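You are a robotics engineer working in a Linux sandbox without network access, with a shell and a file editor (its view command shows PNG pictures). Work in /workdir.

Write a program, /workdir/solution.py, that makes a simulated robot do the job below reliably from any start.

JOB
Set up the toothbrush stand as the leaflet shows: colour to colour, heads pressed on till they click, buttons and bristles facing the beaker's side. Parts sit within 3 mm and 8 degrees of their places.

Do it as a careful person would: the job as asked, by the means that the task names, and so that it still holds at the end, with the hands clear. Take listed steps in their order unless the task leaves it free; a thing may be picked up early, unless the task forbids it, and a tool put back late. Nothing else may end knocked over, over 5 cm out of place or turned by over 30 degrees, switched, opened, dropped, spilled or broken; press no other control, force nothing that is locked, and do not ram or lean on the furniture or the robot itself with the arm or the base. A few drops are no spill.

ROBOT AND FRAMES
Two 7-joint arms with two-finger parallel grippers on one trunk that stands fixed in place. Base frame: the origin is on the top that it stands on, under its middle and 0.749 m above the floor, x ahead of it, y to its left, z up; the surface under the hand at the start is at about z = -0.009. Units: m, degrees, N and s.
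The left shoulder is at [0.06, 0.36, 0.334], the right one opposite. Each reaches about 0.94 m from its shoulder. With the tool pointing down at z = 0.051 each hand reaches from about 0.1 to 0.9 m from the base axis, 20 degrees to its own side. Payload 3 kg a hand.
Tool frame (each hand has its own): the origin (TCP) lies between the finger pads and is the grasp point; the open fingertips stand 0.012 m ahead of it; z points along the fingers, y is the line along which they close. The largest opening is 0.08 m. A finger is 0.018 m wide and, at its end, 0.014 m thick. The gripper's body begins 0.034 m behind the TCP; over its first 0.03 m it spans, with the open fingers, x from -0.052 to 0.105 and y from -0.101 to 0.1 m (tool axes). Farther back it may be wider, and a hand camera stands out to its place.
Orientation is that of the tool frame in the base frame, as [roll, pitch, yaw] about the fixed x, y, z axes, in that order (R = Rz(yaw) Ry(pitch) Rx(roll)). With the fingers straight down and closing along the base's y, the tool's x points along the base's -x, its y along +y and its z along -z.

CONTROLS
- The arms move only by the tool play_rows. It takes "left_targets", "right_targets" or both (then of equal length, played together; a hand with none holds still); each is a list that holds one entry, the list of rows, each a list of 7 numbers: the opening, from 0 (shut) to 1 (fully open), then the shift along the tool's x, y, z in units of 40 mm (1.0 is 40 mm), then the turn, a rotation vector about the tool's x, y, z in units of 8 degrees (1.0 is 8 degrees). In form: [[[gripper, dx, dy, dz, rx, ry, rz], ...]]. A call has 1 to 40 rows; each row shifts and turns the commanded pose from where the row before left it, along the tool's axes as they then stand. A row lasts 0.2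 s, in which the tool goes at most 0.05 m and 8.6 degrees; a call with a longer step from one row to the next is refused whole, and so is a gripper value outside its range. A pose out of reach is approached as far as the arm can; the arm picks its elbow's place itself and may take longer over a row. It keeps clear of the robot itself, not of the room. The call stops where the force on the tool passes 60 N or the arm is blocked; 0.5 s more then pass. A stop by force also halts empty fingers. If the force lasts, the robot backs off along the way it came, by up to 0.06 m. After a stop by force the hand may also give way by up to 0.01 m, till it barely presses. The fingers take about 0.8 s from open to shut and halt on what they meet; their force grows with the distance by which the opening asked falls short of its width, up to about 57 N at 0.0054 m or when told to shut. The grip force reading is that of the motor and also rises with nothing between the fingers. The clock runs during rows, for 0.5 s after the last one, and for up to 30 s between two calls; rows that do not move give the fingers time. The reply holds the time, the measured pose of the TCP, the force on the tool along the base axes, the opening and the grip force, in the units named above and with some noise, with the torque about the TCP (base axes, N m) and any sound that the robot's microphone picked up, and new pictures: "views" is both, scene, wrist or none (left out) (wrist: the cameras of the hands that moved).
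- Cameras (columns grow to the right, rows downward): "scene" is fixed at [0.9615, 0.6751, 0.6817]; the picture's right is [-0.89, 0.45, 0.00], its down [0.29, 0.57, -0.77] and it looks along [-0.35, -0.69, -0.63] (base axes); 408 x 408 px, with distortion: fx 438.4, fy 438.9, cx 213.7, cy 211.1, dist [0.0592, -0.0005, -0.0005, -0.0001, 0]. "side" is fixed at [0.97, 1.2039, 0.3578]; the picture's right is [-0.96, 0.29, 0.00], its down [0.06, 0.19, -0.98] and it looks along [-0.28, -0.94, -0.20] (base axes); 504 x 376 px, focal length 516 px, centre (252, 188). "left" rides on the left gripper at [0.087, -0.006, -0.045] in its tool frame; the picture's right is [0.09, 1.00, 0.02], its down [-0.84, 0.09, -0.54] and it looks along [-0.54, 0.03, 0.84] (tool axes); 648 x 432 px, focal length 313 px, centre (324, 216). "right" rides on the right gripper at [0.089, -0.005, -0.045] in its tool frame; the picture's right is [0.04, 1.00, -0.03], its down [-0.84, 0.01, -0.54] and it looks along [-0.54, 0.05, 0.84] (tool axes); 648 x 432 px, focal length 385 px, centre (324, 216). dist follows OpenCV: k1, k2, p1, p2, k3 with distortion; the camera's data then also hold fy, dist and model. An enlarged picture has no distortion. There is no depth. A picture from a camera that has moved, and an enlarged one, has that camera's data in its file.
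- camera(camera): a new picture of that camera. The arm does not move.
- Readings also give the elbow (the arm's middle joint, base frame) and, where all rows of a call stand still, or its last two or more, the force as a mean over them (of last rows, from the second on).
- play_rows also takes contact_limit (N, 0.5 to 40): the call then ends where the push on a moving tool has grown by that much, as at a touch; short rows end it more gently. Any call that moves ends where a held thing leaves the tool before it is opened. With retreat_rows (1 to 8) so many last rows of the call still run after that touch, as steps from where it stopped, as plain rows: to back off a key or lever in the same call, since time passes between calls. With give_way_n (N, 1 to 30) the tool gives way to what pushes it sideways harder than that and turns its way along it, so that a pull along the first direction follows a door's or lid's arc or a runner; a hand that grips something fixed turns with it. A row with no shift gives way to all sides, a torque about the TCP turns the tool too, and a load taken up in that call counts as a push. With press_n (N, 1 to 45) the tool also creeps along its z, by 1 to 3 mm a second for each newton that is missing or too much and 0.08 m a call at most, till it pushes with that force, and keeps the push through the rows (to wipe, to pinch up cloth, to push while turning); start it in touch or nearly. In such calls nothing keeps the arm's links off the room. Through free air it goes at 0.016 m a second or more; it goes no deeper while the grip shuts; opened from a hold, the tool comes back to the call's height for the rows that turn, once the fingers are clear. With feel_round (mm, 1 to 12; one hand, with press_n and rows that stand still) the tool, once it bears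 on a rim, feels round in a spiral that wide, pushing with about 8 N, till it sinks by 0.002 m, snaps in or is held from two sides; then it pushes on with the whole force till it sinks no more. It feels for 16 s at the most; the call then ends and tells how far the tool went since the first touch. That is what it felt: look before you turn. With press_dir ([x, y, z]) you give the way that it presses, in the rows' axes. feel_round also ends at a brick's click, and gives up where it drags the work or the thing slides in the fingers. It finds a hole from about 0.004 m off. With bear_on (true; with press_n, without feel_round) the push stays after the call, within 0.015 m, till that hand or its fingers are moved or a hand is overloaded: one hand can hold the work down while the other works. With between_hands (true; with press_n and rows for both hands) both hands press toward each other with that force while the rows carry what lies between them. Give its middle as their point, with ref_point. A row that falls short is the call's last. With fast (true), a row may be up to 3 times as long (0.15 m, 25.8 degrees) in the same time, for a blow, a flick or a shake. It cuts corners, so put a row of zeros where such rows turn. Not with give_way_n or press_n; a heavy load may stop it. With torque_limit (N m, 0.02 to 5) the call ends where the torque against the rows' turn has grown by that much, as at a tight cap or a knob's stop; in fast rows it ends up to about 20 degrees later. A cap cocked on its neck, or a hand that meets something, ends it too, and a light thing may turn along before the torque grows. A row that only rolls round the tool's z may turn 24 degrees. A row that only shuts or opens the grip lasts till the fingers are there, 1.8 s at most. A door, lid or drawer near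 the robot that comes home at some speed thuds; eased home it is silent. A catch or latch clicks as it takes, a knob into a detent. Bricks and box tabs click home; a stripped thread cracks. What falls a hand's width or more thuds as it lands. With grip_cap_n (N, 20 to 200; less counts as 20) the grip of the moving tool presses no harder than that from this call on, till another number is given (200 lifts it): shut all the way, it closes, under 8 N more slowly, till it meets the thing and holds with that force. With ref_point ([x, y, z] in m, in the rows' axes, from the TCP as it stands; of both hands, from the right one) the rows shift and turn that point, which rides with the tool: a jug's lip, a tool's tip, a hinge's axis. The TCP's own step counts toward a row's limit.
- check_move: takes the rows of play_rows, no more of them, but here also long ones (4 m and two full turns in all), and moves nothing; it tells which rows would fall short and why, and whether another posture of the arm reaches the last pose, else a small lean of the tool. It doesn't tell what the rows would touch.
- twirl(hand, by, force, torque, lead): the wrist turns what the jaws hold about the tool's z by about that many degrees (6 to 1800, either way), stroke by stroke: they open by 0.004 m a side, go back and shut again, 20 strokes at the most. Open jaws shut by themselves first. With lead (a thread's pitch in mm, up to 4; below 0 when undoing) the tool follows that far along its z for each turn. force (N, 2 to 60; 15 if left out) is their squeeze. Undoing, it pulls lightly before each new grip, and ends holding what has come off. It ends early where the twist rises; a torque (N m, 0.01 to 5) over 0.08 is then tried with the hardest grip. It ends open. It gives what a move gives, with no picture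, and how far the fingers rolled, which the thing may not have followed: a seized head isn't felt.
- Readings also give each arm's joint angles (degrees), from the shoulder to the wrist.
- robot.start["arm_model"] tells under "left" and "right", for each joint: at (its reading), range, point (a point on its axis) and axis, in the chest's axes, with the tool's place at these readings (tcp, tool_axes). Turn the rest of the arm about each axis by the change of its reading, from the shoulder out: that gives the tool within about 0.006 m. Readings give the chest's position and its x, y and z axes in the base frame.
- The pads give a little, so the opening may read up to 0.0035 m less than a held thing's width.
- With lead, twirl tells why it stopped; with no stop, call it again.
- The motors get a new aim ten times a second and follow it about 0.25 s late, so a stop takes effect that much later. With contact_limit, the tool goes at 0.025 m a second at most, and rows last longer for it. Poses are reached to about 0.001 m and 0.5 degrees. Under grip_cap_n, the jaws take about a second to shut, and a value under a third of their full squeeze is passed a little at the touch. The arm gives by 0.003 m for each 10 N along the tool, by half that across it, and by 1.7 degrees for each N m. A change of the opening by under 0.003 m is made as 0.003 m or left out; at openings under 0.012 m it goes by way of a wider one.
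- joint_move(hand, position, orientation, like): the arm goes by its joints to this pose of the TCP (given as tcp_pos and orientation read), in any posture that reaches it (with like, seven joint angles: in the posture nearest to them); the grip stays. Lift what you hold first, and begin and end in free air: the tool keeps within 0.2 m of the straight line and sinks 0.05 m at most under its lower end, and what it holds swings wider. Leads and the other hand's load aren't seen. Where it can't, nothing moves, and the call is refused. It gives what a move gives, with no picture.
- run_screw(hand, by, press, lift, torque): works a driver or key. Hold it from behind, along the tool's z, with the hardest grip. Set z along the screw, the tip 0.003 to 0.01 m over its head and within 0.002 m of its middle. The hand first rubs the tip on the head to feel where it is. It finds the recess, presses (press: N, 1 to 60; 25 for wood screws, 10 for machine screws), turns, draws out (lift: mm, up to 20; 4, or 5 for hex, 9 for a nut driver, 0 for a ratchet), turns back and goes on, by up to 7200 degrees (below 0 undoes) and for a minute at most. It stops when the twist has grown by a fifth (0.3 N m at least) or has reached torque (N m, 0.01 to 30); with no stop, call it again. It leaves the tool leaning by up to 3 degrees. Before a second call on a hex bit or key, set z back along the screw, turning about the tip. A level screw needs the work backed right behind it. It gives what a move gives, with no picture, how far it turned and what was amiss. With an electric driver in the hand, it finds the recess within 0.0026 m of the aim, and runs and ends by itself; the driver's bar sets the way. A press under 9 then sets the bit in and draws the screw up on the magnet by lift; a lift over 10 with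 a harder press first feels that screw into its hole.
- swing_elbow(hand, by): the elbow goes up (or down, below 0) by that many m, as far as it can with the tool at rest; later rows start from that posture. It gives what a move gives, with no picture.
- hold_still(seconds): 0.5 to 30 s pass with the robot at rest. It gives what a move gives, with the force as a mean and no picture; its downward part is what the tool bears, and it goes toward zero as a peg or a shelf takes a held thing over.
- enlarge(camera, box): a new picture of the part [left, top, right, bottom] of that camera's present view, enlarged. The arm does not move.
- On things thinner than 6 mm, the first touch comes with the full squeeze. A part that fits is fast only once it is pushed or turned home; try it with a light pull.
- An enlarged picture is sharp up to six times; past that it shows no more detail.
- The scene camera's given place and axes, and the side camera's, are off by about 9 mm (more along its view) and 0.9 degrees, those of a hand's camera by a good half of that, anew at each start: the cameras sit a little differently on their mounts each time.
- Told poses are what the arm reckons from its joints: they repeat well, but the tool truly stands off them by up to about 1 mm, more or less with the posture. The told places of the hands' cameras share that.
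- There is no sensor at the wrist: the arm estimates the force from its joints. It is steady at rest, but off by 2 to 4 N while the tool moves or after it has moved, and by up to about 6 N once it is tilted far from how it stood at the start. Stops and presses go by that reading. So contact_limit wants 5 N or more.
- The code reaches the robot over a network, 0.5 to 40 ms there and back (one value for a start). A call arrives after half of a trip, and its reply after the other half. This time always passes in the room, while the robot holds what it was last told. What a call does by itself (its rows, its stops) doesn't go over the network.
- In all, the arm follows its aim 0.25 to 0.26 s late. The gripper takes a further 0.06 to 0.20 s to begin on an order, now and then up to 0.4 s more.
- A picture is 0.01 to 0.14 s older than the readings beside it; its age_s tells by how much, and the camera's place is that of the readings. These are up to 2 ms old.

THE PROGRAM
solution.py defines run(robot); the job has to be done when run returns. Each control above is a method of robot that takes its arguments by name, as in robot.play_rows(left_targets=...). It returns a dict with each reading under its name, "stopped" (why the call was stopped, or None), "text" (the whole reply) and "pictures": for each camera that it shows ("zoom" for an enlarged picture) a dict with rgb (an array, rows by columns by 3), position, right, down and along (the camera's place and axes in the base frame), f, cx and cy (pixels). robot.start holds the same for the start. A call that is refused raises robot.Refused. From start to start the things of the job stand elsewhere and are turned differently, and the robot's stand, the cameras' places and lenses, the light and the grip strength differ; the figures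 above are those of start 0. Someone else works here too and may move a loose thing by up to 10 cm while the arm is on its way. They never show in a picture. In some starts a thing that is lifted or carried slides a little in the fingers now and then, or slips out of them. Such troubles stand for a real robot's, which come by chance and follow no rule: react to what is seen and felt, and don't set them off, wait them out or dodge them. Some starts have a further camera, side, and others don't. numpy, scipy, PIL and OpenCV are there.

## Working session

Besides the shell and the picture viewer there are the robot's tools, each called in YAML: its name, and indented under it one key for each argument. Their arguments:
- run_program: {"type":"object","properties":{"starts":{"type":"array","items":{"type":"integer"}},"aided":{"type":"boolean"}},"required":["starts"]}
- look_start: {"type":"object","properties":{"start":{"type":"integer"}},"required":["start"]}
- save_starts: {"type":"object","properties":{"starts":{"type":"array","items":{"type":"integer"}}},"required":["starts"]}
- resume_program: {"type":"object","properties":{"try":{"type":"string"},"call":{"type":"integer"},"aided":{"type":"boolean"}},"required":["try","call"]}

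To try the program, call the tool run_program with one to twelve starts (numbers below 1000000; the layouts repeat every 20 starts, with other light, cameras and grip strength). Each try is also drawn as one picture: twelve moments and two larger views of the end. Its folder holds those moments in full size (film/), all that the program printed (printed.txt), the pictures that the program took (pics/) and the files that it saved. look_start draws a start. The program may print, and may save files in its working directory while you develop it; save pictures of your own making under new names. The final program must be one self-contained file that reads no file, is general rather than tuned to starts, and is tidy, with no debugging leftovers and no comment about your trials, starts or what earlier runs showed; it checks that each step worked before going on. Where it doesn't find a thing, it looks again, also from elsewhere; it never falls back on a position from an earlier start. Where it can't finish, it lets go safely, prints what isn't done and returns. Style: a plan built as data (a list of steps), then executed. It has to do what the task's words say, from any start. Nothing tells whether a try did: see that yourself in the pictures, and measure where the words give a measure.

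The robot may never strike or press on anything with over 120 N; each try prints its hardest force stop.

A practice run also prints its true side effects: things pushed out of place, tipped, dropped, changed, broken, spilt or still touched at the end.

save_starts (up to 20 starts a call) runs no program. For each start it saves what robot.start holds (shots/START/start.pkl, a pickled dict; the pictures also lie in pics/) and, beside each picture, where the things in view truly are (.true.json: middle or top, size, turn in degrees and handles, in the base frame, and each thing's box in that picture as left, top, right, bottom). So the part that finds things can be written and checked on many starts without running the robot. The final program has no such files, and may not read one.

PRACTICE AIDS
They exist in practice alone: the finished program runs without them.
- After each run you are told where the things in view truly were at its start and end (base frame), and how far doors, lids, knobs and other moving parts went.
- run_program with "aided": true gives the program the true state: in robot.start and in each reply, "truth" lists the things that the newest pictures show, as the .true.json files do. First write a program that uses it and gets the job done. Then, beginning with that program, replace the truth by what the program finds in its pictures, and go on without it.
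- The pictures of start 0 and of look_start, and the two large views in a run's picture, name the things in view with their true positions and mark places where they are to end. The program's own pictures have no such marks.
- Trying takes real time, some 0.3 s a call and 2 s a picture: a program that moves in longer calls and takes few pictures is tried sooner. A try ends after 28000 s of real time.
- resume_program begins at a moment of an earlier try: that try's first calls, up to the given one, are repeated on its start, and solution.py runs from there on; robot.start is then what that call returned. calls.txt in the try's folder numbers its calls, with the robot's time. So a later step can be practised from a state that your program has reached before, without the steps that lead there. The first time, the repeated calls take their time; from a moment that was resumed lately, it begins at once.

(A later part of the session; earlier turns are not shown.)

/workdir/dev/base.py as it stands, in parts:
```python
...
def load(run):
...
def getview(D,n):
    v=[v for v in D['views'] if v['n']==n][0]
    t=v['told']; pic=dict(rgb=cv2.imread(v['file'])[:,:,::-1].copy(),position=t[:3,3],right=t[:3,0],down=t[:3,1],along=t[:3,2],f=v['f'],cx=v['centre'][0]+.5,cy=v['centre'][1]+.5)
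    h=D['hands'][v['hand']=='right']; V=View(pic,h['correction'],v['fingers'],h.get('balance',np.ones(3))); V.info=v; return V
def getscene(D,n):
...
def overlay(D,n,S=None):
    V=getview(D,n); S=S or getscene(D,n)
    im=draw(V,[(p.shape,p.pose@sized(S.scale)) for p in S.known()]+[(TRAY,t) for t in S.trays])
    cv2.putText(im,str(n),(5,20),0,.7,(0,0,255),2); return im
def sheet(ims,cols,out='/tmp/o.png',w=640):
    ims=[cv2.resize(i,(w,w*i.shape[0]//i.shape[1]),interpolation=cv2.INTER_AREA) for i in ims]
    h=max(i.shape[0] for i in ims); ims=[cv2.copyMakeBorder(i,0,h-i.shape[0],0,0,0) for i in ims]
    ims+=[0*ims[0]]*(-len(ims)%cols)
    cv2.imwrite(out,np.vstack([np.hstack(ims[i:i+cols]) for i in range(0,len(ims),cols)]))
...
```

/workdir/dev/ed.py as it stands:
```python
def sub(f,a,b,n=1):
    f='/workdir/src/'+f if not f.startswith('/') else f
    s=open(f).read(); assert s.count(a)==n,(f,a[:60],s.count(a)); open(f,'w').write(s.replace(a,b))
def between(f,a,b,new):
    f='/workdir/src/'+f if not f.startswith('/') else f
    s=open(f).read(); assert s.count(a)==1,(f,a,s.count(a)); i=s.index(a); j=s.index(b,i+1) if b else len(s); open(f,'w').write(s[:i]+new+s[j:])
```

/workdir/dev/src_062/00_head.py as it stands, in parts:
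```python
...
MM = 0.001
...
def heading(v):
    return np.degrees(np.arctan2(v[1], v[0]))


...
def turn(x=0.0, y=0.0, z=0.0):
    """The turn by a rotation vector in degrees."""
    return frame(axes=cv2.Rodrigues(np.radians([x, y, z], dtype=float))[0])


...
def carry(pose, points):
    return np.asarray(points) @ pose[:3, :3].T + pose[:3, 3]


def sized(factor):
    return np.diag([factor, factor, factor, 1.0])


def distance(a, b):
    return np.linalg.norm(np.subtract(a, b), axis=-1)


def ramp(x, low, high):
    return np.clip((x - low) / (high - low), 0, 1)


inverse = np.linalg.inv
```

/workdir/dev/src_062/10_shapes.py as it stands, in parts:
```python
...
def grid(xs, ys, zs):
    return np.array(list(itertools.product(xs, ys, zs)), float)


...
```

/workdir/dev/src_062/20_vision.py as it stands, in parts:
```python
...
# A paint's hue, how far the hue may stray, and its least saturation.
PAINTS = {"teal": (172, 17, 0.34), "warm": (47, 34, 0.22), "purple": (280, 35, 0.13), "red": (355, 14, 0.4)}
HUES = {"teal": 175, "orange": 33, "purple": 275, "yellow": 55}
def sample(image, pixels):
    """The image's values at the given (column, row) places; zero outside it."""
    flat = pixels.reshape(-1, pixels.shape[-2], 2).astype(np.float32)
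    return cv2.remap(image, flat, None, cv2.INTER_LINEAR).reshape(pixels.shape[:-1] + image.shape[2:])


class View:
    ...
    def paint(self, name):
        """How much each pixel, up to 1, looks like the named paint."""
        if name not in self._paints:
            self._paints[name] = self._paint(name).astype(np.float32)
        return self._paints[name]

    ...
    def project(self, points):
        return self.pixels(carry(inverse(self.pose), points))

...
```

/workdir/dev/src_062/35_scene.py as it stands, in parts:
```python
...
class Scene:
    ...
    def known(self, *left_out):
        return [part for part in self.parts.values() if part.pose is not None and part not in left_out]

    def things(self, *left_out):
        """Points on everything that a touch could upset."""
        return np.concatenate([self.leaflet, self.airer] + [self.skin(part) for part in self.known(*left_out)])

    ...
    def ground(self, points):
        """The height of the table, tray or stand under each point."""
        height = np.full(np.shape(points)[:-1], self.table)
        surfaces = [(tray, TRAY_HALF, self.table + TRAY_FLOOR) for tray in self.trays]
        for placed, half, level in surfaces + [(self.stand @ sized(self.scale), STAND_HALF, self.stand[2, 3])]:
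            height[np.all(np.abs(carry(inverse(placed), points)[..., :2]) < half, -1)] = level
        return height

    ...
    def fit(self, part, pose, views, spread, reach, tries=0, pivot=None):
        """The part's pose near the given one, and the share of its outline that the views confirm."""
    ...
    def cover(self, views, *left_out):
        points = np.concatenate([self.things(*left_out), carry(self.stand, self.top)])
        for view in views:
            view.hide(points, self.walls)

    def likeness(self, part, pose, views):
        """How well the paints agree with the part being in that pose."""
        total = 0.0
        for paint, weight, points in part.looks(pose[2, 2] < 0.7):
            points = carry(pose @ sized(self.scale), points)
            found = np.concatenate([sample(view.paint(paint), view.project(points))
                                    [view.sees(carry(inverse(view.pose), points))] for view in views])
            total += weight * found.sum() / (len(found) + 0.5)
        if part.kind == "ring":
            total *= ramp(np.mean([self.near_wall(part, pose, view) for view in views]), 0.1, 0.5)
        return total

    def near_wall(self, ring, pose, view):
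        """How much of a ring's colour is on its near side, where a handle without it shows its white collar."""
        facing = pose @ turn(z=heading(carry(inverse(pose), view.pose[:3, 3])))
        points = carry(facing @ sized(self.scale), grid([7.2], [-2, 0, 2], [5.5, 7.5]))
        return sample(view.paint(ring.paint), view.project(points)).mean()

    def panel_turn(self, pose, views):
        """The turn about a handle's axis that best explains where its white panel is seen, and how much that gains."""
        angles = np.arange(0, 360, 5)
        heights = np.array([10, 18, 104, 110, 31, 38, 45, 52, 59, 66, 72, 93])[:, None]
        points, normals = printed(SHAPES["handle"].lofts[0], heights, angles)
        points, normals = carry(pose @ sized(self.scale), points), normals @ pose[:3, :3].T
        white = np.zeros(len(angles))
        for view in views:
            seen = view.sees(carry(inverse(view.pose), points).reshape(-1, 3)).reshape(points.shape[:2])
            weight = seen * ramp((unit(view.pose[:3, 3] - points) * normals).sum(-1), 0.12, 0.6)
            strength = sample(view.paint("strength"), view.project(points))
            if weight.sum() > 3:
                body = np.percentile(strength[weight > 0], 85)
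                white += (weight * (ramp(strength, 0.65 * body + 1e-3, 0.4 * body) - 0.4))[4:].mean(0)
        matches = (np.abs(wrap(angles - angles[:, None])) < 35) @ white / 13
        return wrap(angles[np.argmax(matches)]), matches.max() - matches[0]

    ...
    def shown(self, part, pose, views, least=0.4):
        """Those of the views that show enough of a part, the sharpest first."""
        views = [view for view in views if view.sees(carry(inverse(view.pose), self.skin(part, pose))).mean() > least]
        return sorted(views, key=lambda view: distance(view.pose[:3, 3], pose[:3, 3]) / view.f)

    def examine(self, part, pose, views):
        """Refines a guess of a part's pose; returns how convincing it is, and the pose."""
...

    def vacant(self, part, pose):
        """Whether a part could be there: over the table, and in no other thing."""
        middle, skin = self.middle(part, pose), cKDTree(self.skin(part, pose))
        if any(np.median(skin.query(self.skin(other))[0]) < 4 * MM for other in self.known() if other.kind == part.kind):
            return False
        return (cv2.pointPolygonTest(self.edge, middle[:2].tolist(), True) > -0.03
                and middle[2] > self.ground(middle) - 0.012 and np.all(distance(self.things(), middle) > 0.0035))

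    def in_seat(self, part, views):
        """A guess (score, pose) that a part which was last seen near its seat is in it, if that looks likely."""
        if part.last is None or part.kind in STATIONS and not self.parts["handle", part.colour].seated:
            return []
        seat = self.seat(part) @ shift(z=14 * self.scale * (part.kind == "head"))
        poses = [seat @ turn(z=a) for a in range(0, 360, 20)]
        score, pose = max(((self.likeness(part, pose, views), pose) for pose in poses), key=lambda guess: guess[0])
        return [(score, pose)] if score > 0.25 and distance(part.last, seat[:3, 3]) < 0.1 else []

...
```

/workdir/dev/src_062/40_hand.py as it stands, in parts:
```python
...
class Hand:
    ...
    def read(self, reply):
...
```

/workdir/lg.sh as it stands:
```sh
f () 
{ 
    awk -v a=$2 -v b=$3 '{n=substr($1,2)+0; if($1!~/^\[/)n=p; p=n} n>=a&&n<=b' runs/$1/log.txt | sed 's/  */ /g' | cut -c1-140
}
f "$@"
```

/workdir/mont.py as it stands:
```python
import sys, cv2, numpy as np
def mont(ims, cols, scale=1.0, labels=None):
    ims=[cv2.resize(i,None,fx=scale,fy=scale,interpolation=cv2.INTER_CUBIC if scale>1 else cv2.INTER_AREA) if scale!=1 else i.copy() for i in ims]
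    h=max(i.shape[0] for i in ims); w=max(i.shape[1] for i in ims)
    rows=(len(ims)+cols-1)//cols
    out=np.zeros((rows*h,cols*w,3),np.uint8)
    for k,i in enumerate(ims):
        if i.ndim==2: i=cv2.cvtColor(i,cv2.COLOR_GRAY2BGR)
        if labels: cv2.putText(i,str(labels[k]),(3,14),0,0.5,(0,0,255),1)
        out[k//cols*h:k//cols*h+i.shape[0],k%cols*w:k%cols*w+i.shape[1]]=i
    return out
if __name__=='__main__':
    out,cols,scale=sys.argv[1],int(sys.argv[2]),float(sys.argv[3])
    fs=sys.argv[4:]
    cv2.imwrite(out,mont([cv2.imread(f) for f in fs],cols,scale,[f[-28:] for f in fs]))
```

```bash
cd /workdir && python3 - <<'E'
exec(open('/workdir/dev/ed.py').read())
sub('20_vision.py','"teal": (172, 17, 0.34)','"teal": (175, 18, 0.38)')
sub('20_vision.py','"red": (355, 14, 0.4)','"red": (3, 17, 0.35)')
between('35_scene.py','''        if part.kind == "ring":
            total *= ramp(np.mean''','    def panel_turn','''        if part.kind == "ring":
            # A handle without its ring shows a white collar there.
            total *= ramp(self.near_side(pose, views, part.paint, 7.2, (5.5, 7.5)), 0.1, 0.5)
        if part.kind == "tube":
            total = 0.6 * total + 0.4 * self.near_side(pose, views, "red", 14, (17.5, 19, 32, 44))
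        return total

    def near_side(self, pose, views, paint, radius, heights):
        """How much of a paint is at some heights on the side that a part turns toward each camera."""
        found = []
        for view in views:
            facing = pose @ turn(z=heading(carry(inverse(pose), view.pose[:3, 3]))) @ sized(self.scale)
            found.append(sample(view.paint(paint), view.project(carry(facing, grid([radius], [-2, 0, 2], heights)))))
        return np.mean(found)

''')
between('35_scene.py','    def vacant','    def in_seat','''    def vacant(self, part, pose):
        """Whether a part could be there: over the table, not under the leaflet, and in no other thing."""
        middle, skin = self.middle(part, pose), cKDTree(self.skin(part, pose))
        if any(np.median(skin.query(self.skin(other))[0]) < 4 * MM for other in self.known() if other.kind == part.kind):
            return False
        if np.any((distance(self.leaflet[:, :2], middle[:2]) < 0.012) & (self.leaflet[:, 2] > middle[2] + 0.05)):
            return False
        return (cv2.pointPolygonTest(self.edge, middle[:2].tolist(), True) > -0.03
                and middle[2] > self.ground(middle) - 0.012 and np.all(distance(self.things(), middle) > 0.0035))

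''')
E
cat dev/ed.py; grep -n "near_wall\|def panel_turn\|def in_seat" src/*.py; bash lg.sh 062_start333 426 585 | grep -v unwind | cut -c1-190 | head -90
```

```text
def sub(f,a,b,n=1):
    f='/workdir/src/'+f if not f.startswith('/') else f
    s=open(f).read(); assert s.count(a)==n,(f,a[:60],s.count(a)); open(f,'w').write(s.replace(a,b))
def between(f,a,b,new):
    f='/workdir/src/'+f if not f.startswith('/') else f
    s=open(f).read(); assert s.count(a)==1,(f,a,s.count(a)); i=s.index(a); j=s.index(b,i+1) if b else len(s); open(f,'w').write(s[:i]+new+s[j:])
src/35_scene.py:256:    def panel_turn(self, pose, views):
src/35_scene.py:366:    def in_seat(self, part, views):
[426 p80] setting aside ring (orange)
[433 p81] look ring (orange) 0.98 1.36 [-0.3 -0.8 -0.3] [ 0.7 0.5 -0. ]
[434 p81] pick ring (orange) left 2.5 [567.2 417.4 15.2] lean 0 turn 120 open 27.8
[438 p81] gripped 18.9 of 20.8 0.0 
[442 p81] levered [566.9 416.7 14.6] [-3.2 0.2 13.4] [-0.6, 0.92, -0.17] 0.0196
[445 p81] trial False 0.003571248287577305 0.0195
[454 p82] TRUTH moved brush head tray [0.458, 0.298, 0.003] 100.0 -> [0.453, 0.297, 0.003] 100.0 0
[454 p82] TRUTH moved marker ring [0.566, 0.418, 0.005] 10.0 -> [0.563, 0.415, 0.008] 10.0 4
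[467 p85] tray 0.97 [454. 297. 5.7]
[467 p85] tray 0.23 [723.8 265.3 5.7]
[467 p85] follow stand 0.82 [ 0.4 0.8 -0. ] [-0. 0. -0.1]
[467 p85] ring (orange) 1.20 0.89 [563.4 415. 3.5] 1.0
[468 p86] closer 0.90 [563.4 415.5 4.5] 1.0
[468 p86] STEP fit ring orange 3.0 714.4 444.9
[468 p86] sits ring (orange) [ 216.7 384.1 -119.7] 0.0 0.0 0.0
[469 p86] setting aside ring (orange)
[472 p87] look ring (orange) 0.96 1.36 [-0.1 -0.6 -0.3] [ 4.2 1.3 -0. ]
[473 p87] pick ring (orange) left 2.5 [563.5 414.3 18.2] lean 0 turn 118 open 27.8
[477 p87] gripped 19.1 of 20.8 0.0 
[479 p87] stopped stopped in row 19 (left hand): the force on the tool passed its limit at 62 N (the readings are from after the stop); the 
[479 p87] levered [564.7 413.9 14.1] [-1.2 -0.2 1.5] [0.09, 0.08, -0.06] 0.0192
[482 p87] trial False 0.0017311372241680788 0.0192
[491 p88] TRUTH moved brush head tray [0.453, 0.297, 0.003] 100.0 -> [0.451, 0.292, 0.003] 101.0 0
[491 p88] TRUTH moved marker ring [0.563, 0.415, 0.008] 10.0 -> [0.558, 0.412, 0.011] 11.0 8
[502 p91] tray 0.97 [452.3 291.9 5.7]
[502 p91] tray 0.17 [732.9 230.9 5.7]
[502 p91] follow stand 0.86 [ 0.7 0.3 -0. ] [-0. 0. -0.]
[502 p91] ring (orange) 1.09 0.92 [557.9 412.1 3.9] 0.99
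[503 p92] closer 0.96 [559.6 412.2 5.4] 0.99
[503 p92] STEP fit ring orange 3.5 779.7 444.9
[503 p92] sits ring (orange) [ 212.2 381.3 -118.8] 0.0 0.0 0.0
[504 p92] setting aside ring (orange)
[507 p93] look ring (orange) 0.99 1.36 [-0.3 -0. 0.8] [7.7 1.6 0. ]
[508 p93] pick ring (orange) left 2.4 [559.6 410.9 20.1] lean 0 turn 113 open 27.9
[512 p93] gripped 19.6 of 20.9 0.0 
[513 p93] stopped stopped in row 20 (left hand): the force on the tool passed its limit at 80 N (the readings are from after the stop); the 
[513 p93] levered [560.4 410.7 13.3] [0.2 1.7 1.7] [-0.34, 0.21, -0.12] 0.0192
[517 p93] trial True 0.00746117964806337 0.0192
[521 p94] in hand 0.94 [-1. 0.2 0.2] [-0.1 1.8 -0. ] w 19.2
[566 p98] tray 1.00 [454.1 293.1 5.7]
[566 p98] tray 0.19 [234.5 724.8 5.7]
[566 p98] lost head (teal)
[566 p98] head (teal) 0.50 0.26 [ 68.8 262.2 -4. ] 1.0
[566 p98] head (teal) 0.47 0.26 [ 75.6 278.8 1.3] 1.0
[566 p98] head (teal) 0.40 0.11 [437.9 207.9 -1.1] 1.0
[566 p98] head (teal) 0.39 0.21 [568.1 200.9 4.3] 1.0
[566 p98] ring (orange) 1.18 0.80 [348.8 462.7 -10.2] 1.0
[567 p99] closer 0.97 [351.4 462.1 -9.2] 0.99
[567 p99] head (teal) 0.56 0.42 [523. 186.6 9.5] 0.08
[568 p100] closer 0.18 [520.8 186.5 8.5] 0.1
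[568 p100] head (teal) 0.52 0.33 [506. 189. 8.1] 0.12
[568 p100] head (teal) 0.49 0.38 [532.3 192. 5.4] 0.05
[569 p101] closer 0.01 [532.9 187.2 6.9] 0.02
[569 p101] head (teal) 0.47 0.24 [492.4 177.6 2.8] 0.11
[569 p101] STEP fit ring orange 4.0 865.6 444.9
[569 p101] sits ring (orange) [ 20.1 476.5 -133.3] 0.0 0.0 8.5
[573 p102] look ring (orange) 0.87 1.36 [0. 0.5 2.3] [4.1 3.3 0. ]
 TRUTH off by 5: marker ring [0.348, 0.463, 0.0] 38.0 0
 TRUTH off by 119: brush head [0.591, 0.16, 0.031] 60.0 0
[574 p102] pick ring (orange) left 1.8 [351.1 462.6 8.8] lean 12 turn -144 open 27.9
[577 p102] gripped 19.9 of 20.9 0.0 
[581 p103] TRUTH in hand [ 2.6 0.6 -1.3] yaw 0 tilt 0
[581 p103] in hand 0.96 [ 1.1 -0. -2. ] [0.3 0.3 0. ] w 19.9
[581 p103] handle 0.91 [-0.3 -1.4 0.8]
[583 p103] lowered [ 0.1 -1.1 -0.5] [ 0.4 0. -0.4] 29.5
```

```bash
cd /workdir && cat src/50_plan.py
```

```text
# ---------------------------------------------------------------- grasps and routes

Grasp = namedtuple("Grasp", "cost hand part hold opening")

# The turns about its axis after which a part looks the same, and the force to hold it with.
SYMMETRY = {"handle": 360, "ring": 15, "head": 360, "beaker": 15, "tube": 180}
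SQUEEZE = {"handle": 200, "ring": 200, "head": 200, "beaker": 22, "tube": 20}
HOVER, TRIAL_SHIFT, RAKE_DEPTH = 0.06, 0.014, 0.004
BARRED = 100


def gaps(poses, points, boxes):
    """For each tool pose, how far the nearest point stays from the boxes; below zero if it is inside."""
    reach = np.abs(boxes).max() + 0.06
    points = points[np.all((points > poses[:, :3, 3].min(0) - reach) & (points < poses[:, :3, 3].max(0) + reach), 1)]
    middle, half = np.mean(boxes, 1)[..., None], np.diff(boxes, axis=1)[:, 0, :, None] / 2
    low, high = np.min(boxes, (0, 1)) - 0.04, np.max(boxes, (0, 1)) + 0.04
    found = []
    for pose in poses:
        local = (points - pose[:3, 3]) @ pose[:3, :3]
        local = local[np.all((local > low) & (local < high), 1)].T.copy()
        found.append((np.abs(local - middle) - half).max(1).min(initial=0.04))
    return np.array(found)


def crowding(gap, wanted, least):
    """The cost of a gap: nothing from the wanted width on, barred under the least."""
    return BARRED * (gap < least) + 4 * (np.maximum(wanted - gap, 0) / (wanted - least)) ** 2


def release(part, opening):
    """The opening at which a part is let go: for a head, so wide that its brush, however turned, cannot hang on a finger."""
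    return max(opening, 0.035) if part.kind == "head" else opening


def finger_corners(opening):
    return np.concatenate([corners_of(box) for box in hand_boxes(opening)[[0, 3]]])


class Planner:
    """Chooses grasps, places, viewpoints and routes that keep the arms clear of the scene."""

    def __init__(self, scene, hands, reaches):
        self.scene, self.hands, self.reaches = scene, hands, reaches
        self.failed = []

    def arm_gaps(self, hand, poses):
        """How far the wrist and forearm, which are wider than high, stay from the table and the things on it."""
        wrist, forearm = hand.posture(poses)[:2]
        aside = 0.06 * unit(np.cross(forearm, poses[:, :3, 2]))
        balls = np.array([wrist - back * forearm + side * aside for back in (0, 0.1, 0.2, 0.3) for side in (-1, 0, 1)])
        tree = cKDTree(np.r_[self.scene.things(hand.load), self.scene.ledges()][::3])
        return np.minimum(tree.query(balls)[0], balls[..., 2] - self.scene.table).min(0) - 0.07

    def arm_cost(self, hand, poses):
        strain = np.max([hand.strain(shift(z=z) @ poses) for z in (0, 0.08, 0.16)], 0)
        return BARRED * (strain > 1.1) + 1.5 * strain ** 2 + crowding(self.arm_gaps(hand, poses), 0.025, 0.0)

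    def room_cost(self, poses, opening, things):
        """The cost of the hand's nearness to things, ledges and the ground."""
        boxes = hand_boxes(opening)
        corners = np.concatenate([corners_of(box) for box in boxes[6:]])
        corners = np.array([carry(pose, corners) for pose in poses])
        return (crowding(gaps(poses, things, boxes), 8 * MM, 1.2 * MM)
                + crowding(gaps(poses, self.scene.ledges(), boxes), 4 * MM, 0.8 * MM)
                + crowding((corners[..., 2] - self.scene.ground(corners)).min(1), 9 * MM, 2 * MM))

    def sight_cost(self, hand, poses, points, things):
        """The cost of things that stand between the hand's camera and a point."""
        eyes = (poses @ hand.mount)[:, None, :3, 3]
        lines = eyes + np.linspace(0, 0.85, 30)[:, None] * (np.reshape(points, (-1, 1, 3)) - eyes)
        return 2 * ramp(cKDTree(things).query(lines, distance_upper_bound=0.02)[0].min(1), 0.016, 0.004)

    def approaches(self, part):
        """Ways to come at a part, each with its cost and the tool's pose in the part's frame."""
        def hold(height, spin, aside=0, lean=0):
            return shift(z=height) @ turn(z=spin) @ shift(aside) @ turn(y=lean) @ TOOL_DOWN

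        scale, kind = self.scene.scale, part.kind
        if part.lying():
            top = heading(part.pose[2, :2])
            heights = {"handle": range(45, 110, 12), "ring": (4.5,), "head": (10, 17, 24, 44), "beaker": (35, 50, 62),
                       "tube": range(35, 100, 12)}[kind]
            by_faces = [(4 + back / 8 + abs(x) / 4, hold(4.5 * scale, top, 0, 90) @ turn(z=roll) @ shift(x * MM, 0, -back * MM))
                        for roll in (-90, 90) for x in (0, -4, 4) for back in (6, 11, 15) if kind == "ring"]
            return by_faces + [(abs(lean - 62) / 25 + abs(z - np.median(heights)) / 30, hold(z * scale, top + flip, 0, lean * sign))
                               for z in heights for lean in (45, 55, 65, 75, 90, 115) for flip, sign in ((0, 1), (180, -1))]
        z = {"handle": SHAFT_TOP * scale - 29.5 * MM, "ring": 4.5 * scale, "head": NECK_TOP * scale - 7 * MM,
             "beaker": 60 * scale, "tube": 124 * scale - 20 * MM}[kind]
        if self.scene.caught(part):
            inward = heading(self.scene.inward(self.scene.middle(part)) @ part.pose[:3, :3])
            return [(abs(a) / 20, hold(z, inward + side + a)) for side in (-90, 90) for a in range(-24, 25, 6)]
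        leans = {"ring": (0, -12, 12, -24, 24, -35, 35), "beaker": (0, -12, 12), "tube": (0, -15, 15)}.get(kind, (0,))
        shifts = {"ring": (-5.5, -3, 3, 5.5), "head": (-4, 4)}.get(kind, ())
        slants = [(0, lean) for lean in leans] + [(x * MM, 0) for x in shifts]
        turns = np.arange(0.0, 360, 90 if kind == "tube" else 15)
        if SYMMETRY[kind] < 90 and self.scene.trays:
            turns += heading((inverse(part.pose) @ self.scene.nearest_tray(part))[:3, 0])
        # Fingers that meet an oval handle or the rim of a brush askew tend to twist it.
        askew = np.abs(np.sin(np.radians(2 * turns))) * (kind in ("handle", "head"))
        return [(abs(lean) / 20 + abs(x) * 150 + 1.6 * twist, hold(z, a, x, lean))
                for a, twist in zip(turns, askew) for x, lean in slants]

    def holds(self, part, without=()):
        """Ways to hold a part: their costs with the room that they need, the tool's poses in the part's frame, the openings."""
        skin, floor, found = part.shape.skin * self.scene.scale, self.scene.skin(part)[:, 2].min(), []
        for cost, hold in self.approaches(part):
            local = carry(inverse(hold), skin)
            width = 2 * np.abs(local[(np.abs(local[:, 0]) < 11 * MM) & (local[:, 2] < 13 * MM), 1]).max()
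            tips = carry(part.pose @ hold, finger_corners(width + 7 * MM))
            hold = shift(*max(floor + 1.5 * MM - tips[:, 2].min(), 0) * part.pose[2, :3]) @ hold
            held = self.thickness(part, inverse(hold)) > (0.75 * width if part.lying() else 0)
            cost += BARRED * (not held or gaps(hold[None], skin, hand_boxes(width)[6:])[0] < 2 * MM)
            found += [(cost, hold, width + 7 * MM), (cost + 1.5, hold, width + 3.5 * MM)]
        costs, holds, openings = (np.array(v) for v in zip(*found))
        things = self.scene.things(part, *without)
        pinched = things if self.scene.caught(part) else np.r_[things, self.scene.ledges()]
        for opening in np.unique(openings.round(4)):
            alike = openings.round(4) == opening
            costs[alike] += self.room_cost(part.pose @ holds[alike], opening, things)
            between = np.array([[(-9 * MM, -opening / 2, 0), (9 * MM, opening / 2, FINGERTIP)]])
            costs[alike] += BARRED * (gaps(part.pose @ holds[alike], pinched, between) < 0)
        if self.scene.caught(part):
            levered = np.array([self.levering(part, pose)[-1] for pose in part.pose @ holds])
            for aside in (0 * UP, -TRIAL_SHIFT * self.scene.inward(self.scene.middle(part))):
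                costs += crowding(gaps(shift(*aside) @ levered, things, hand_boxes(openings[0])), 10 * MM, 4 * MM)
        return costs, holds, openings

    def levering(self, ring, pose):
        """Tool poses that tilt slowly over the fingertip that is in the tray."""
        side = np.sign(self.scene.inward(self.scene.middle(ring)) @ pose[:3, 1])
        pivot = shift(0, 0.0145 * side, FINGERTIP)
        return [pose @ pivot @ turn(x=angle * side) @ inverse(pivot) for angle in np.r_[0:3:0.5, 3:15:0.08]]

    def cornered(self, part):
        """Whether a part is a ring beside which a tray's rims leave no room for the fingers."""
        return part.kind == "ring" and part.tilt() < 10 and self.holds(part, self.scene.known())[0].min() >= BARRED

    def rakes(self, ring, without=()):
        """As holds, for ways to set a corner of a fingertip in a ring's hole."""
        hole = shift(z=ring.shape.height * self.scene.scale - RAKE_DEPTH)
        holds = np.array([hole @ turn(z=a) @ TOOL_DOWN @ turn(24 * side, 35) @ shift(9 * MM, -54 * MM * side, -FINGERTIP)
                          for a in range(0, 360, 15) for side in (-1, 1)])
        costs = self.room_cost(ring.pose @ holds, FULL_OPENING, self.scene.things(ring, *without))
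        return costs, holds, np.full(len(holds), FULL_OPENING)

    def open_ground(self, ring):
        """The pose near a ring in which it has most room, as a list of one."""
        tree = cKDTree(np.r_[self.scene.things(ring), self.scene.ledges()][:, :2])
        way = max(circle(0.025, 0, 24), key=lambda way: tree.query(ring.pose[:2, 3] + np.outer((0.3, 0.6, 1), way[:2]))[0].sum())
        return (shift(*way) @ ring.pose)[None]

    def thickness(self, part, held):
        """How thick a part is between the pads."""
        local = carry(held, part.shape.skin * self.scene.scale)
        between = local[(np.abs(local[:, 0]) < 8 * MM) & (np.abs(local[:, 2] - 3 * MM) < 7.5 * MM), 1]
        return np.ptp(between) if len(between) else 0.0

    def seats(self, part):
        return np.array([self.scene.seat(part) @ turn(z=a) for a in range(0, 360, SYMMETRY[part.kind])])

    def spots(self, part, tilt):
        """Poses in which a part could be left on the bare table: upright, or tilted so that an arm can then stand it up."""
        spots, things = self.scene.spots, self.scene.things(part)
        half = max(0.03, bool(tilt) * part.shape.height * self.scene.scale / 2)
        for points, room in ((things, half + 0.03), (self.scene.ledges(), half + 0.01)):
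            spots = spots[cKDTree(points[:, :2]).query(spots[:, :2])[0] > room]
        spots = spots[self.scene.ground(spots) == self.scene.table]
        if not tilt or not len(spots):
            return np.reshape([shift(*spot) @ turn(z=a) for spot in spots for a in range(0, 360, 30)], (-1, 4, 4))
        rest = turn(y=tilt - part.tilt()) @ turn(z=-heading(part.pose[:3, 2])) @ part.pose
        rest = shift(*-self.scene.middle(part, rest)[:2], -self.scene.skin(part, rest)[:, 2].min()) @ rest
        places, costs = [], []
        for hand in self.hands:
            facing = np.array([shift(*spot) @ turn(z=heading(hand.shoulder - spot)) for spot in spots])
            poses = facing @ shift(z=0.02) @ turn(y=18) @ turn(z=180) @ TOOL_DOWN
            places += list(facing @ rest)
            costs += list(self.arm_cost(hand, poses) + self.room_cost(poses, 0.05, things))
        return np.array(places)[np.array(costs) < min(costs) + 1]

    def goal(self, hand, part, hold, opening, goals):
        """The easiest of the goals for a part held in that way, with its cost."""
        if not len(goals):
            return np.inf, None
        poses, opening = goals @ hold, release(part, opening)
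        cramped = ramp(cKDTree(self.scene.things(part)[:, :2]).query(goals[:, :2, 3])[0], 0.11, 0.06)
        way = 2 * distance(goals[:, :3, 3], part.pose[:3, 3]) + 2 * (cramped - cramped.min())
        way += np.abs(hand.posture(poses)[3] - hand.posture(part.pose @ hold)[3]) / 400
        best = np.argsort(way + 1.5 * hand.strain(poses) ** 2)[:40]
        carrier = self.scene.parts.get(("handle", part.colour)), self.scene.parts.get(("ring", part.colour))
        things = self.scene.things(part, *[other for other in carrier if other and other.seated])
        cost = (way[best] + self.arm_cost(hand, poses[best]) + self.room_cost(poses[best], opening, things)
                + self.sight_cost(hand, shift(z=0.04) @ poses[best], goals[best, :3, 3] + 0.03 * UP, things))
        cost += BARRED * (carry(poses[0], finger_corners(opening))[:, 2].min() < self.scene.table - 0.5 * MM)
        return cost.min(), goals[best[np.argmin(cost)]]

    def grasp(self, part, goals, hands=None, without=(), raking=False):
        """The best way to take a part to one of the goals, or None."""
        def route(hold, goal):
            return [shift(z=z) @ pose @ hold for pose in (part.pose, goal) for z in (0.15, 0, 0.15)]

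        costs, holds, openings = (self.rakes if raking else self.holds)(part, without)
        things, poses = self.scene.things(part, *without), part.pose @ holds
        for failed in self.failed:
            costs += 1.5 * (turns_between(poses, failed) < 10) * (distance(poses[:, :3, 3], failed[:3, 3]) < 0.01)
        options = []
        for hand in hands or self.hands:
            own = (costs + self.arm_cost(hand, poses) + max(0.0, -3 * hand.side * part.pose[1, 3])
                   + self.sight_cost(hand, poses @ shift(z=-HOVER), self.scene.middle(part), things))
            if hands:
                own += turns_between(poses, hand.aim) > 10
            options += [Grasp(cost, hand, part, hold, opening) for cost, hold, opening in zip(own, holds, openings)]
        best = None
        for option in sorted(options, key=lambda option: option.cost):
            if option.cost >= (best.cost - 0.6 if best else BARRED):
                break
            cost, goal = self.goal(option.hand, part, option.hold, option.opening, goals)
            if option.cost + cost < (best.cost if best else BARRED) and self.reaches(option.hand, route(option.hold, goal)):
                best = option._replace(cost=option.cost + cost)
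        return best

    def blockers(self, part, goals):
        """The fewest loose parts that have to go before a part can be taken."""
        blockers = [other for other in self.scene.known(part) if not other.seated]
        blockers.sort(key=lambda other: distance(self.scene.skin(other)[:, :2], self.scene.middle(part)[:2]).min())
        del blockers[6:]
        if not self.grasp(part, goals, without=blockers):
            return []
        for other in blockers[::-1]:
            if self.grasp(part, goals, without=[one for one in blockers if one is not other]):
                blockers.remove(other)
        return blockers

    def boxes(self, hand):
        """Boxes round a hand and what it holds."""
        boxes = hand_boxes(max(hand.width, hand.opening))
        if not hand.load:
            return boxes
        skin = self.scene.skin(hand.load, hand.held)
        return np.r_[boxes, [[skin.min(0), skin.max(0)]]]

    def route(self, hand, target):
        """A way to the target that bends round the shoulder and rises just high enough to clear everything."""
        boxes = self.boxes(hand)
        corners = np.concatenate([corners_of(box) for box in boxes])
        points = np.r_[self.scene.things(hand.load), self.scene.ledges()]
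        radius = min(0.45, *[distance(pose[:2, 3], hand.shoulder[:2]) for pose in (hand.aim, target)])
        for level in min(hand.aim[2, 3], target[2, 3]) + np.arange(0, 0.4, 0.02):
            ends = [shift(z=max(level - pose[2, 3], 0)) @ pose for pose in (hand.aim, target)]
            crossing = np.array(hand.path(ends, 0.035)[len(hand.path(ends[:1], 0.035)) - 1:])
            outward = crossing[:, :2, 3] - hand.shoulder[:2]
            crossing[:, :2, 3] += unit(outward) * np.maximum(radius - distance(outward, 0), 0)[:, None]
            lowest = min(carry(pose, corners)[:, 2].min() for pose in crossing)
            if min(gaps(crossing, points, boxes).min(), lowest - self.scene.table) > 0.025 and self.arm_gaps(hand, crossing).min() > 0:
                break
        return [ends[0], *crossing, ends[1], target]
```

```bash
cd /workdir && grep -H "passed its limit\|levered\|  trial" runs/0[3-6]*/log.txt | cut -c6-170 | tail -50; sed -n 474,483p runs/062_start333/calls.txt | cut -c1-260; cat dev/harness.py | head -70
```

```text
034_start175/log.txt:[30 p11] stopped stopped in row 28 (left hand): the force on the tool passed its limit at 60 N (the readings are from after the stop); the comma
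039_start175/log.txt:[15 p3] levered [667.2 218.   18.2] [-0.5  0.7 13.5] [0.31, 1.14, -0.13] 0.0211
039_start175/log.txt:[18 p3]   trial False 0.0017712482875773018 0.0211
039_start175/log.txt:[48 p9] levered [665.2 218.   19.6] [-1.7  2.3 11.5] [-0.07, 0.43, 0.0] 0.0205
039_start175/log.txt:[52 p9]   trial True 0.0070712482875772975 0.0205
040_start193/log.txt:[15 p3] levered [566.3 416.9  14.4] [-0.5 -0.7 14. ] [-0.21, 1.02, -0.12] 0.0192
040_start193/log.txt:[18 p3]   trial False 0.0010712482875772974 0.0192
040_start193/log.txt:[49 p9] levered [563.3 414.4  15.8] [ 0.  -1.4 13.7] [0.01, 0.34, 0.1] 0.0189
040_start193/log.txt:[52 p9]   trial False 0.0026712482875773033 0.0189
040_start193/log.txt:[79 p15] stopped stopped in row 35 (left hand): the force on the tool passed its limit at 71 N (the readings are from after the stop); the comma
040_start193/log.txt:[79 p15] levered [562.5 413.7  14. ] [ 2.5 -0.2  0.5] [0.18, 0.14, 0.15] 0.0189
040_start193/log.txt:[83 p15]   trial True 0.007256944995853354 0.0189
041_start215/log.txt:[327 p69] levered [668.7 218.3  18.6] [-1.1  0.7 12.4] [0.55, 0.88, 0.03] 0.0217
041_start215/log.txt:[330 p69]   trial False 0.0029712482875773015 0.0215
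041_start215/log.txt:[360 p75] levered [666.3 218.9  21. ] [ 0.8  1.5 11.7] [0.0, -0.15, -0.35] 0.0217
041_start215/log.txt:[363 p75]   trial False 0.002171248287577303 0.0217
041_start215/log.txt:[365 p75] stopped stopped in row 1 (left hand): the force on the tool passed its limit at 60 N (the readings are from after the stop); the comma
041_start233/log.txt:[351 p74] levered [567.2 417.4  14.9] [-0.9 -0.8 12.5] [-0.5, 0.97, -0.14] 0.0198
041_start233/log.txt:[354 p74]   trial False 0.0025712482875773005 0.0198
041_start233/log.txt:[384 p80] levered [563.1 415.4  16.1] [-1.2  2.3 10.5] [-0.27, -0.07, -0.15] 0.0194
041_start233/log.txt:[387 p80]   trial False 0.0030712482875773026 0.0194
041_start233/log.txt:[433 p94] levered [561.2 412.6  16.6] [-2.2 -0.5 11.7] [-0.12, 0.04, -0.05] 0.0194
041_start233/log.txt:[436 p94]   trial False 0.00257124828757729 0.0191
041_start235/log.txt:[25 p7] stopped stopped in row 8 (left hand): the force on the tool passed its limit at 60 N (the readings are from after the stop); the command
041_start235/log.txt:[327 p69] levered [668.5 218.4  18.2] [ 1.6 -0.6 12.6] [0.49, 1.31, -0.07] 0.0211
041_start235/log.txt:[330 p69]   trial False 0.0034712482875773228 0.0211
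041_start235/log.txt:[360 p75] levered [665.7 219.2  19.3] [-0.1 -0.5 13.2] [0.12, 0.47, -0.08] 0.0194
041_start235/log.txt:[363 p75]   trial False 0.0019712482875773076 0.0194
041_start235/log.txt:[412 p92] levered [664.9 221.5  19.8] [ 0.3 -0.8 11.2] [0.15, 0.53, -0.07] 0.0207
041_start235/log.txt:[416 p92]   trial True 0.010077461084477494 0.0207
042_start244/log.txt:[285 p62] stopped stopped in row 2 (left hand): the force on the tool passed its limit at 66 N (the readings are from after the stop); the comma
042_start244/log.txt:[285 p62] SETBACK the left arm stopped in row 2 (left hand): the force on the tool passed its limit at 66 N (the readings are from after the sto
042_start253/log.txt:[330 p69] levered [565.3 416.6  14.7] [-0.6 -0.8 12.6] [-0.38, 0.62, 0.13] 0.0194
042_start253/log.txt:[333 p69]   trial False 0.0026712482875773 0.0193
042_start253/log.txt:[365 p75] levered [564.7 415.1  15.3] [ 0.7 -0.4 11. ] [-0.19, 0.23, 0.1] 0.0191
042_start253/log.txt:[368 p75]   trial False 0.0033712482875773025 0.019
042_start255/log.txt:[339 p74] levered [668.2 216.9  18.4] [-1.5 -0.1 10.7] [0.33, 0.74, -0.46] 0.0213
042_start255/log.txt:[342 p74]   trial False 0.0027712482875773027 0.0213
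042_start255/log.txt:[372 p80] levered [667.2 216.5  19.9] [ 0.7 -0.5 11.5] [0.07, 0.32, 0.04] 0.0205
042_start255/log.txt:[376 p80]   trial True 0.007571248287577301 0.0205
048_start310/log.txt:[335 p69] stopped stopped in row 5 (right hand): the force on the tool passed its limit at 60 N (the readings are from after the stop); the comm
048_start310/log.txt:[459 p79] stopped stopped in row 4 (right hand): the force on the tool passed its limit at 60 N (the readings are from after the stop); the comm
062_start333/log.txt:[442 p81] levered [566.9 416.7  14.6] [-3.2  0.2 13.4] [-0.6, 0.92, -0.17] 0.0196
062_start333/log.txt:[445 p81]   trial False 0.003571248287577305 0.0195
062_start333/log.txt:[479 p87] stopped stopped in row 19 (left hand): the force on the tool passed its limit at 62 N (the readings are from after the stop); the comm
062_start333/log.txt:[479 p87] levered [564.7 413.9  14.1] [-1.2 -0.2  1.5] [0.09, 0.08, -0.06] 0.0192
062_start333/log.txt:[482 p87]   trial False 0.0017311372241680788 0.0192
062_start333/log.txt:[513 p93] stopped stopped in row 20 (left hand): the force on the tool passed its limit at 80 N (the readings are from after the stop); the comm
062_start333/log.txt:[513 p93] levered [560.4 410.7  13.3] [0.2 1.7 1.7] [-0.34, 0.21, -0.12] 0.0192
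062_start333/log.txt:[517 p93]   trial True 0.00746117964806337 0.0192
474 723.3 s play_rows
475 725.6 s play_rows
476 727.1 s play_rows
477 728.2 s play_rows
478 736.8 s play_rows
479 741.0 s play_rows
480 743.1 s play_rows
481 746.2 s play_rows
482 747.7 s play_rows
483 752.0 s play_rows


import pickle, time, traceback
np.set_printoptions(precision=1,suppress=True,linewidth=170)
_LOG=open('log.txt','w'); _R=[]
def note(*a):
    print('[%d p%d]'%(_R[0].calls,_R[0].pics) if _R else '',*a,file=_LOG,flush=True)
    if a and str(a[0]) in('STEP','SETBACK','look','pick') or str(a[0]).startswith('in hand'): _compare(a[0])
_NAMES={'handle':'toothbrush handle','ring':'marker ring','head':'brush head','beaker':'rinsing beaker','tube':'travel toothpaste'}
_J=[]; _SAID={}
def _compare(tag):
    T=_R[0].truth; j=_J[0]
    if not T or not j.scene or tag in('STEP','pick'): return
    for t in T:
        ks=[p for p in j.scene.known() if _NAMES[p.kind]==t['name']]
        if t['name'] not in _NAMES.values(): continue
        d=min([distance(j.scene.middle(p),t['centre']) for p in ks]+[9])
        key=tuple(np.round(t['centre'],2))
        if d>.004 and key not in _SAID: _SAID[key]=1; print('      TRUTH off by %d:'%(d*1e3),t['name'],t['centre'],t['yaw'],t['tilt'],file=_LOG,flush=True)
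_LAST={}
def _moves(T):
    if not _J: return
    j=_J[0]; held=[_NAMES[h.load.kind] for h in j.hands if h.load]
    for h in j.hands:
        if h.load and T:
            p=h.pose@h.held; m=j.scene.middle(h.load,p)+p[:3,0]*1.5e-3*(h.load.kind=='head'); ts=[t for t in T if t['name'] in held]
            if ts:
                t=min(ts,key=lambda t:distance(t['centre'],m)); e=(t['centre']-m)@h.pose[:3,:3]*1e3; y=wrap(t['yaw']-heading(p[:3,1]),SYMMETRY[h.load.kind])*(SYMMETRY[h.load.kind]>90)
                if np.abs(e).max()>2.2 or abs(y)>4 or abs(t['tilt']-angle_between(p[:3,2],UP))>2: note('      TRUTH in hand',e,'yaw %.0f tilt %d'%(y,t['tilt']))
    for name in {t['name'] for t in T or [] if 'yaw' in t}:
        now=[t for t in T if t['name']==name]; old=_LAST.setdefault(name,[]); full=4 if name in list(_NAMES.values())[:3] else 1
        for t in now:
            if any(distance(o['centre'],t['centre'])<.0025 for o in old): continue
            gone=[o for o in old if all(distance(o['centre'],n['centre'])>=.0025 for n in now)]
            if len(old)==full and gone:
                o=min(gone,key=lambda o:distance(o['centre'],t['centre'])); old.remove(o)
                if name not in held and not o.get('held'): note('      TRUTH moved',name,o['centre'],o['yaw'],'->',t['centre'],t['yaw'],t['tilt'])
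            old.append(dict(t,held=name in held))
_MAXP=180
class _Abort(BaseException): pass
class _Robot:
    def __init__(s,r): s.r=r; s.start=r.start; s.Refused=r.Refused; s.calls=0; s.pics=0; s.truth=None; s.aided='truth' in r.start; s.views=[]; s.joints=[]
    def __getattr__(s,n):
        def f(**k):
            s.calls+=1
            if s.pics>_MAXP or s.calls>1500: raise _Abort()
            try: rep=getattr(s.r,n)(**k)
            except s.Refused as e: note('REFUSED',n,e); raise
            if rep.get('pictures'): s.pics+=1; s.truth=rep.get('truth'); _moves(s.truth)
            if rep.get('stopped') and ('contact_limit' not in k or rep['stopped'][:14] not in _SAID or '60 N' in rep['stopped']): _SAID[rep['stopped'][:14]]=1; note('stopped',rep['stopped'])
            for line in rep['text'].split('\n'):
                if 'leant' in line or 'struck' in line: note('LEANT',line,rep.get('left_joint angles'),rep.get('right_joint angles'))
                elif n!='check_move' and not line.startswith(('left','right','chest','clock','stop')):
                    key=''.join(c for c in line if c.isalpha())[:25]
                    if key not in _SAID: _SAID[key]=1; note('TEXT',line[:200])
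            if 'left_joint angles' in rep: s.joints.append((s.calls,n,rep['left_joint angles'],rep['right_joint angles']))
            if rep.get('heard'): note('heard',rep['heard'])
            return rep
        return f
_init=Job.__init__
def _init2(self,robot): _init(self,robot); _J.append(self)
Job.__init__=_init2
_pic=Hand.picture
def _pic2(self,*a):
    v=_pic(self,*a); j=_J[0]
    _R[0].views.append(dict(n=_R[0].pics,hand=self.name,told=v.told,cor=self.correction,bal=self.balance,f=v.f,centre=v.centre,fingers=v.fingers,pose=self.pose,width=self.width,held=self.held if self.load else None,load=(self.load.kind,self.load.colour) if self.load else None,truth=_R[0].truth,
        parts={k:(p.pose,p.seated,p.hue) for k,p in j.parts.items()},stand=j.scene.stand if j.scene else None,trays=list(j.scene.trays) if j.scene else None))
    return v
Hand.picture=_pic2
def _judge(end):
```

```bash
cd /workdir && cat dev/mkres.py dev/x_rest.py dev/resume.py build.sh; bash lg.sh 048_start310 325 340 | cut -c1-200;  bash lg.sh 048_start310 450 462 | cut -c1-200
```

```text
# python3 dev/mkres.py run n extra.py
import sys,pickle,base64,os
run,n,extra=sys.argv[1],int(sys.argv[2]),sys.argv[3]
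D=pickle.load(open(f'/workdir/runs/{run}/data.pkl','rb')); s=pickle.load(open('/workdir/shots/0/start.pkl','rb'))
d=dict(view=[v for v in D['views'] if v['n']==n][0],scene=D['scene'],hands=D['hands'],base={k:v for k,v in s.items() if k!='pictures'})
open('/tmp/extra.py','w').write('\n_DATA=%r\n'%base64.b64encode(pickle.dumps(d))+open('/workdir/dev/resume.py').read()+open(extra).read())
os.system('sh /workdir/build.sh /tmp/extra.py')

def run(robot):
    r,j=_resumed(robot,0,0)
    try: print(j.execute([s for s in PLAN if s.action=='fit' and s.kind!='tube'])); j.finish()
    except _Abort: pass
    _dump(r,j); print(j.setbacks)
_MAXP=75

def _resumed(robot,runname,n):
    import os
    r=_Robot(robot); _R.append(r)
    D=pickle.loads(__import__('base64').b64decode(_DATA))
    base=dict(D['base']); base.update({k:v for k,v in robot.start.items() if k!='pictures'}); base['pictures']={}
    r.start=base; j=Job(r); r.start.update({k:v for k,v in D['base'].items() if 'joint' in k})
    v=D['view']; S=Scene.__new__(Scene); vars(S).update(D['scene']); S.parts=j.parts
    for k,(p,s,h) in v['parts'].items(): S.parts[k].pose,S.parts[k].seated,S.parts[k].hue=p,s,h
    S.stand,S.trays=v['stand'],v['trays']; j.scene=S
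    for h,d in zip(j.hands,D['hands']): h.mount,h.shoulder,h.correction,h.balance=d['mount'],d['shoulder'],d['correction'],d['balance']
    j.planner=Planner(S,j.hands,j.reaches); j.finished|=set(PLAN[:2])
    if all(p.seated for p in j.parts.values() if p.kind=='handle'): j.finished.add(Step('inspect','handle'))
    return r,j
cd /workdir; cat src/*.py dev/harness.py $1 > solution.py; python3 -m pyflakes solution.py 2>/dev/null; python3 -c "import ast;ast.parse(open('solution.py').read())"
[325 p69] look head (teal) 0.81 0.18 [-0.1 0.4 -0.6] [ 0. 0.2 -0.6]
[326 p69] pick head (teal) right 0.0 [ 415.9 -177.7 164. ] lean 0 turn 180 open 19.6
[329 p69] gripped 6.3 of 7.2 0.0 
[335 p69] stopped stopped in row 5 (right hand): the force on the tool passed its limit at 60 N (the readings are from after the stop); the 
[336 p69] pressed 12.0 False [ 6.1 0.6 -0.7]
[340 p70] TRUTH moved brush head [0.418, -0.179, 0.15] 81.0 -> [0.42, -0.177, 0.15] 116.0 0
[340 p70] look head (teal) 0.78 0.39 [-3.1 -2. 0.6] [ 0.1 -0. -18.8]
[340 p70] SETBACK the head (teal) has not clicked
[340 p70] STEP fit head teal 3 460.8 524.8
[450 p79] pick head (teal) right 0.0 [ 420.2 -177.7 164.8] lean 0 turn -90 open 26.6
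[453 p79] gripped 6.1 of 7.2 0.0 
[459 p79] stopped stopped in row 4 (right hand): the force on the tool passed its limit at 60 N (the readings are from after the stop); the 
[459 p79] heard snap
[459 p79] pressed 1.5 True [10.4 -0.8 0. ]
```

```bash
cd /workdir && python3 - <<'E'
exec(open('dev/base.py').read())
D=load('062_start333')
sheet([overlay(D,n) for n in (93,95,96,97,98,99,102,103)],3,w=560)
S=getscene(D,98); print(S.table, S.parts['head','teal'].pose[:3,3]*1e3)
V=[getview(D,n) for n in (95,96,97,98)]
p=S.parts['head','teal']; S.cover(V,p); sh=S.shown(p,p.pose,V,.6); print(len(sh),S.examine(p,p.pose,sh)[0],S.fit(p,p.pose,sh,[.003,.003,.002,1,1,12],.003,2)[1],S.likeness(p,p.pose,sh))
E
bash lg.sh 062_start333 585 840 | grep -v "unwind\|stage\|panel" | cut -c1-150 | grep -v "sits\|look \|lowered\|handle 0\|in hand" | head -60
```

```text
-0.003762364238609185 [590.68 159.35  -3.77]
2 0.521440671769199 0.7858719646799117 0.35907054
[586 p104] STEP fit head teal 0 897.1 444.9
[596 p105] pick head (teal) left 0.6 [589.9 40.1 46.6] lean 0 turn 180 open 20.8
[599 p105] gripped 6.9 of 7.9 0.0 
[606 p106] TEXT heard: snap
[606 p106] heard snap
[606 p106] pressed 18.3 True [ 1.7 -2.4 1.2]
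[610 p107] STEP fit head orange 0 925.8 444.9
[622 p108] pick head (orange) left 1.3 [530. 610.6 46.6] lean 0 turn 90 open 28.6
[625 p108] gripped 6.9 of 7.9 0.0 
[632 p109] heard snap
[632 p109] pressed 18.9 True [ 1.8 -1.6 -0.5]
[636 p110] STEP fit head purple 0 962.0 444.9
[646 p111] pick head (purple) left 1.3 [350.7 579.3 46.6] lean 0 turn 180 open 20.8
[649 p111] gripped 6.9 of 7.9 0.0 
[658 p112] heard snap
[658 p112] pressed 16.1 True [ 1.6 -1.9 0.5]
[662 p113] STEP fit head yellow 0 1002.7 444.9
[692 p117] tray 1.00 [454.3 293.1 5.7]
[692 p117] follow stand 0.96 [ 0.3 0.7 -0. ] [-0. 0. -0.]
[692 p117] head (yellow) 0.72 0.82 [590.5 160.9 -2.9] 1.0
[693 p118] closer 0.47 [591.1 160.7 -3.5] 1.0
[693 p118] head (yellow) 0.53 0.28 [597.3 150.3 -2.4] 1.0
[693 p118] head (yellow) 0.48 0.20 [129.7 139.3 -4.6] 1.0
[693 p118] head (yellow) 0.47 0.08 [129.6 161.6 -4.5] 1.0
[693 p118] head (yellow) 0.37 0.20 [142.8 147.2 -1.8] 1.0
[693 p118] head (yellow) 0.64 0.55 [389.2 116.8 29.6] -0.06
[694 p119] closer 0.21 [388.4 114.5 31.9] -0.06
[694 p119] head (yellow) 0.63 0.46 [388.1 137.7 33. ] 0.04
[695 p120] closer 0.24 [379.3 138.3 26.2] 0.15
[695 p120] head (yellow) 0.60 0.06 [404.5 139.3 28.8] 1.0
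[695 p120] head (yellow) 0.59 0.21 [416.6 138.1 27.9] 0.02
[695 p120] head (yellow) 0.53 0.33 [380.6 128.3 26.3] 0.03
[715 p124] tray 0.95 [ 531.4 -225.7 5.7]
[715 p124] follow stand 0.91 [-0.1 -0.9 0. ] [-0. 0. -0.1]
[715 p124] head (yellow) 0.62 0.29 [399.4 -4.2 35.8] 0.05
[715 p124] head (yellow) 0.59 0.44 [ 439.7 -101.8 31.7] -0.01
[716 p125] closer 0.22 [ 432.7 -102.3 33.1] -0.03
[716 p125] head (yellow) 0.58 0.34 [424.3 -90.9 27.6] -0.02
[736 p129] tray 0.89 [ 531.1 -226.5 5.7]
[736 p129] follow stand 1.00 [ 0.3 -0.4 -0. ] [-0. 0. 0.]
[736 p129] head (yellow) 0.90 0.77 [590.8 159.9 -2.8] 1.0
[737 p130] closer 0.84 [591.3 159.9 -4.1] 1.0
[745 p131] pick head (yellow) left 0.6 [590.4 159.3 46.6] lean 0 turn 90 open 28.6
[748 p131] gripped 6.9 of 7.9 0.0 
[755 p132] heard snap
[755 p132] pressed 19.4 True [ 1.1 -1.6 0. ]
[759 p133] STEP inspect head None 0 1138.0 1082.0
[767 p135] follow stand 0.99 [ 0.3 -0.4 -0. ] [-0. 0. -0.]
[767 p135] STEP fit beaker None 0 1149.3 1082.0
[792 p136] pick beaker right 1.2 [ 611.6 -282. 61. ] lean 12 turn -21 open 64.1
[795 p136] gripped 55.6 of 56.4 0.0 
[799 p137] stand 0.94 [-0.1 0.1 -0. ]
[804 p138] STEP fit tube None 0 1160.6 1187.9
[813 p139] pick tube left 1.2 [469.8 518.9 102.3] lean 0 turn -0 open 51.7
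[816 p139] gripped 42.3 of 42.6 0.0 
[820 p140] stand 0.99 [ 0.2 -1. 0. ]
[825 p141] STEP inspect None None 0 1221.9 1194.9
[833 p143] follow stand 1.00 [ 0.4 0.3 -0. ] [-0. 0. 0.]
[837 p143] JUDGE [1.5 1. ] []
[837 p143] END cpu 84 rss 378 []
```

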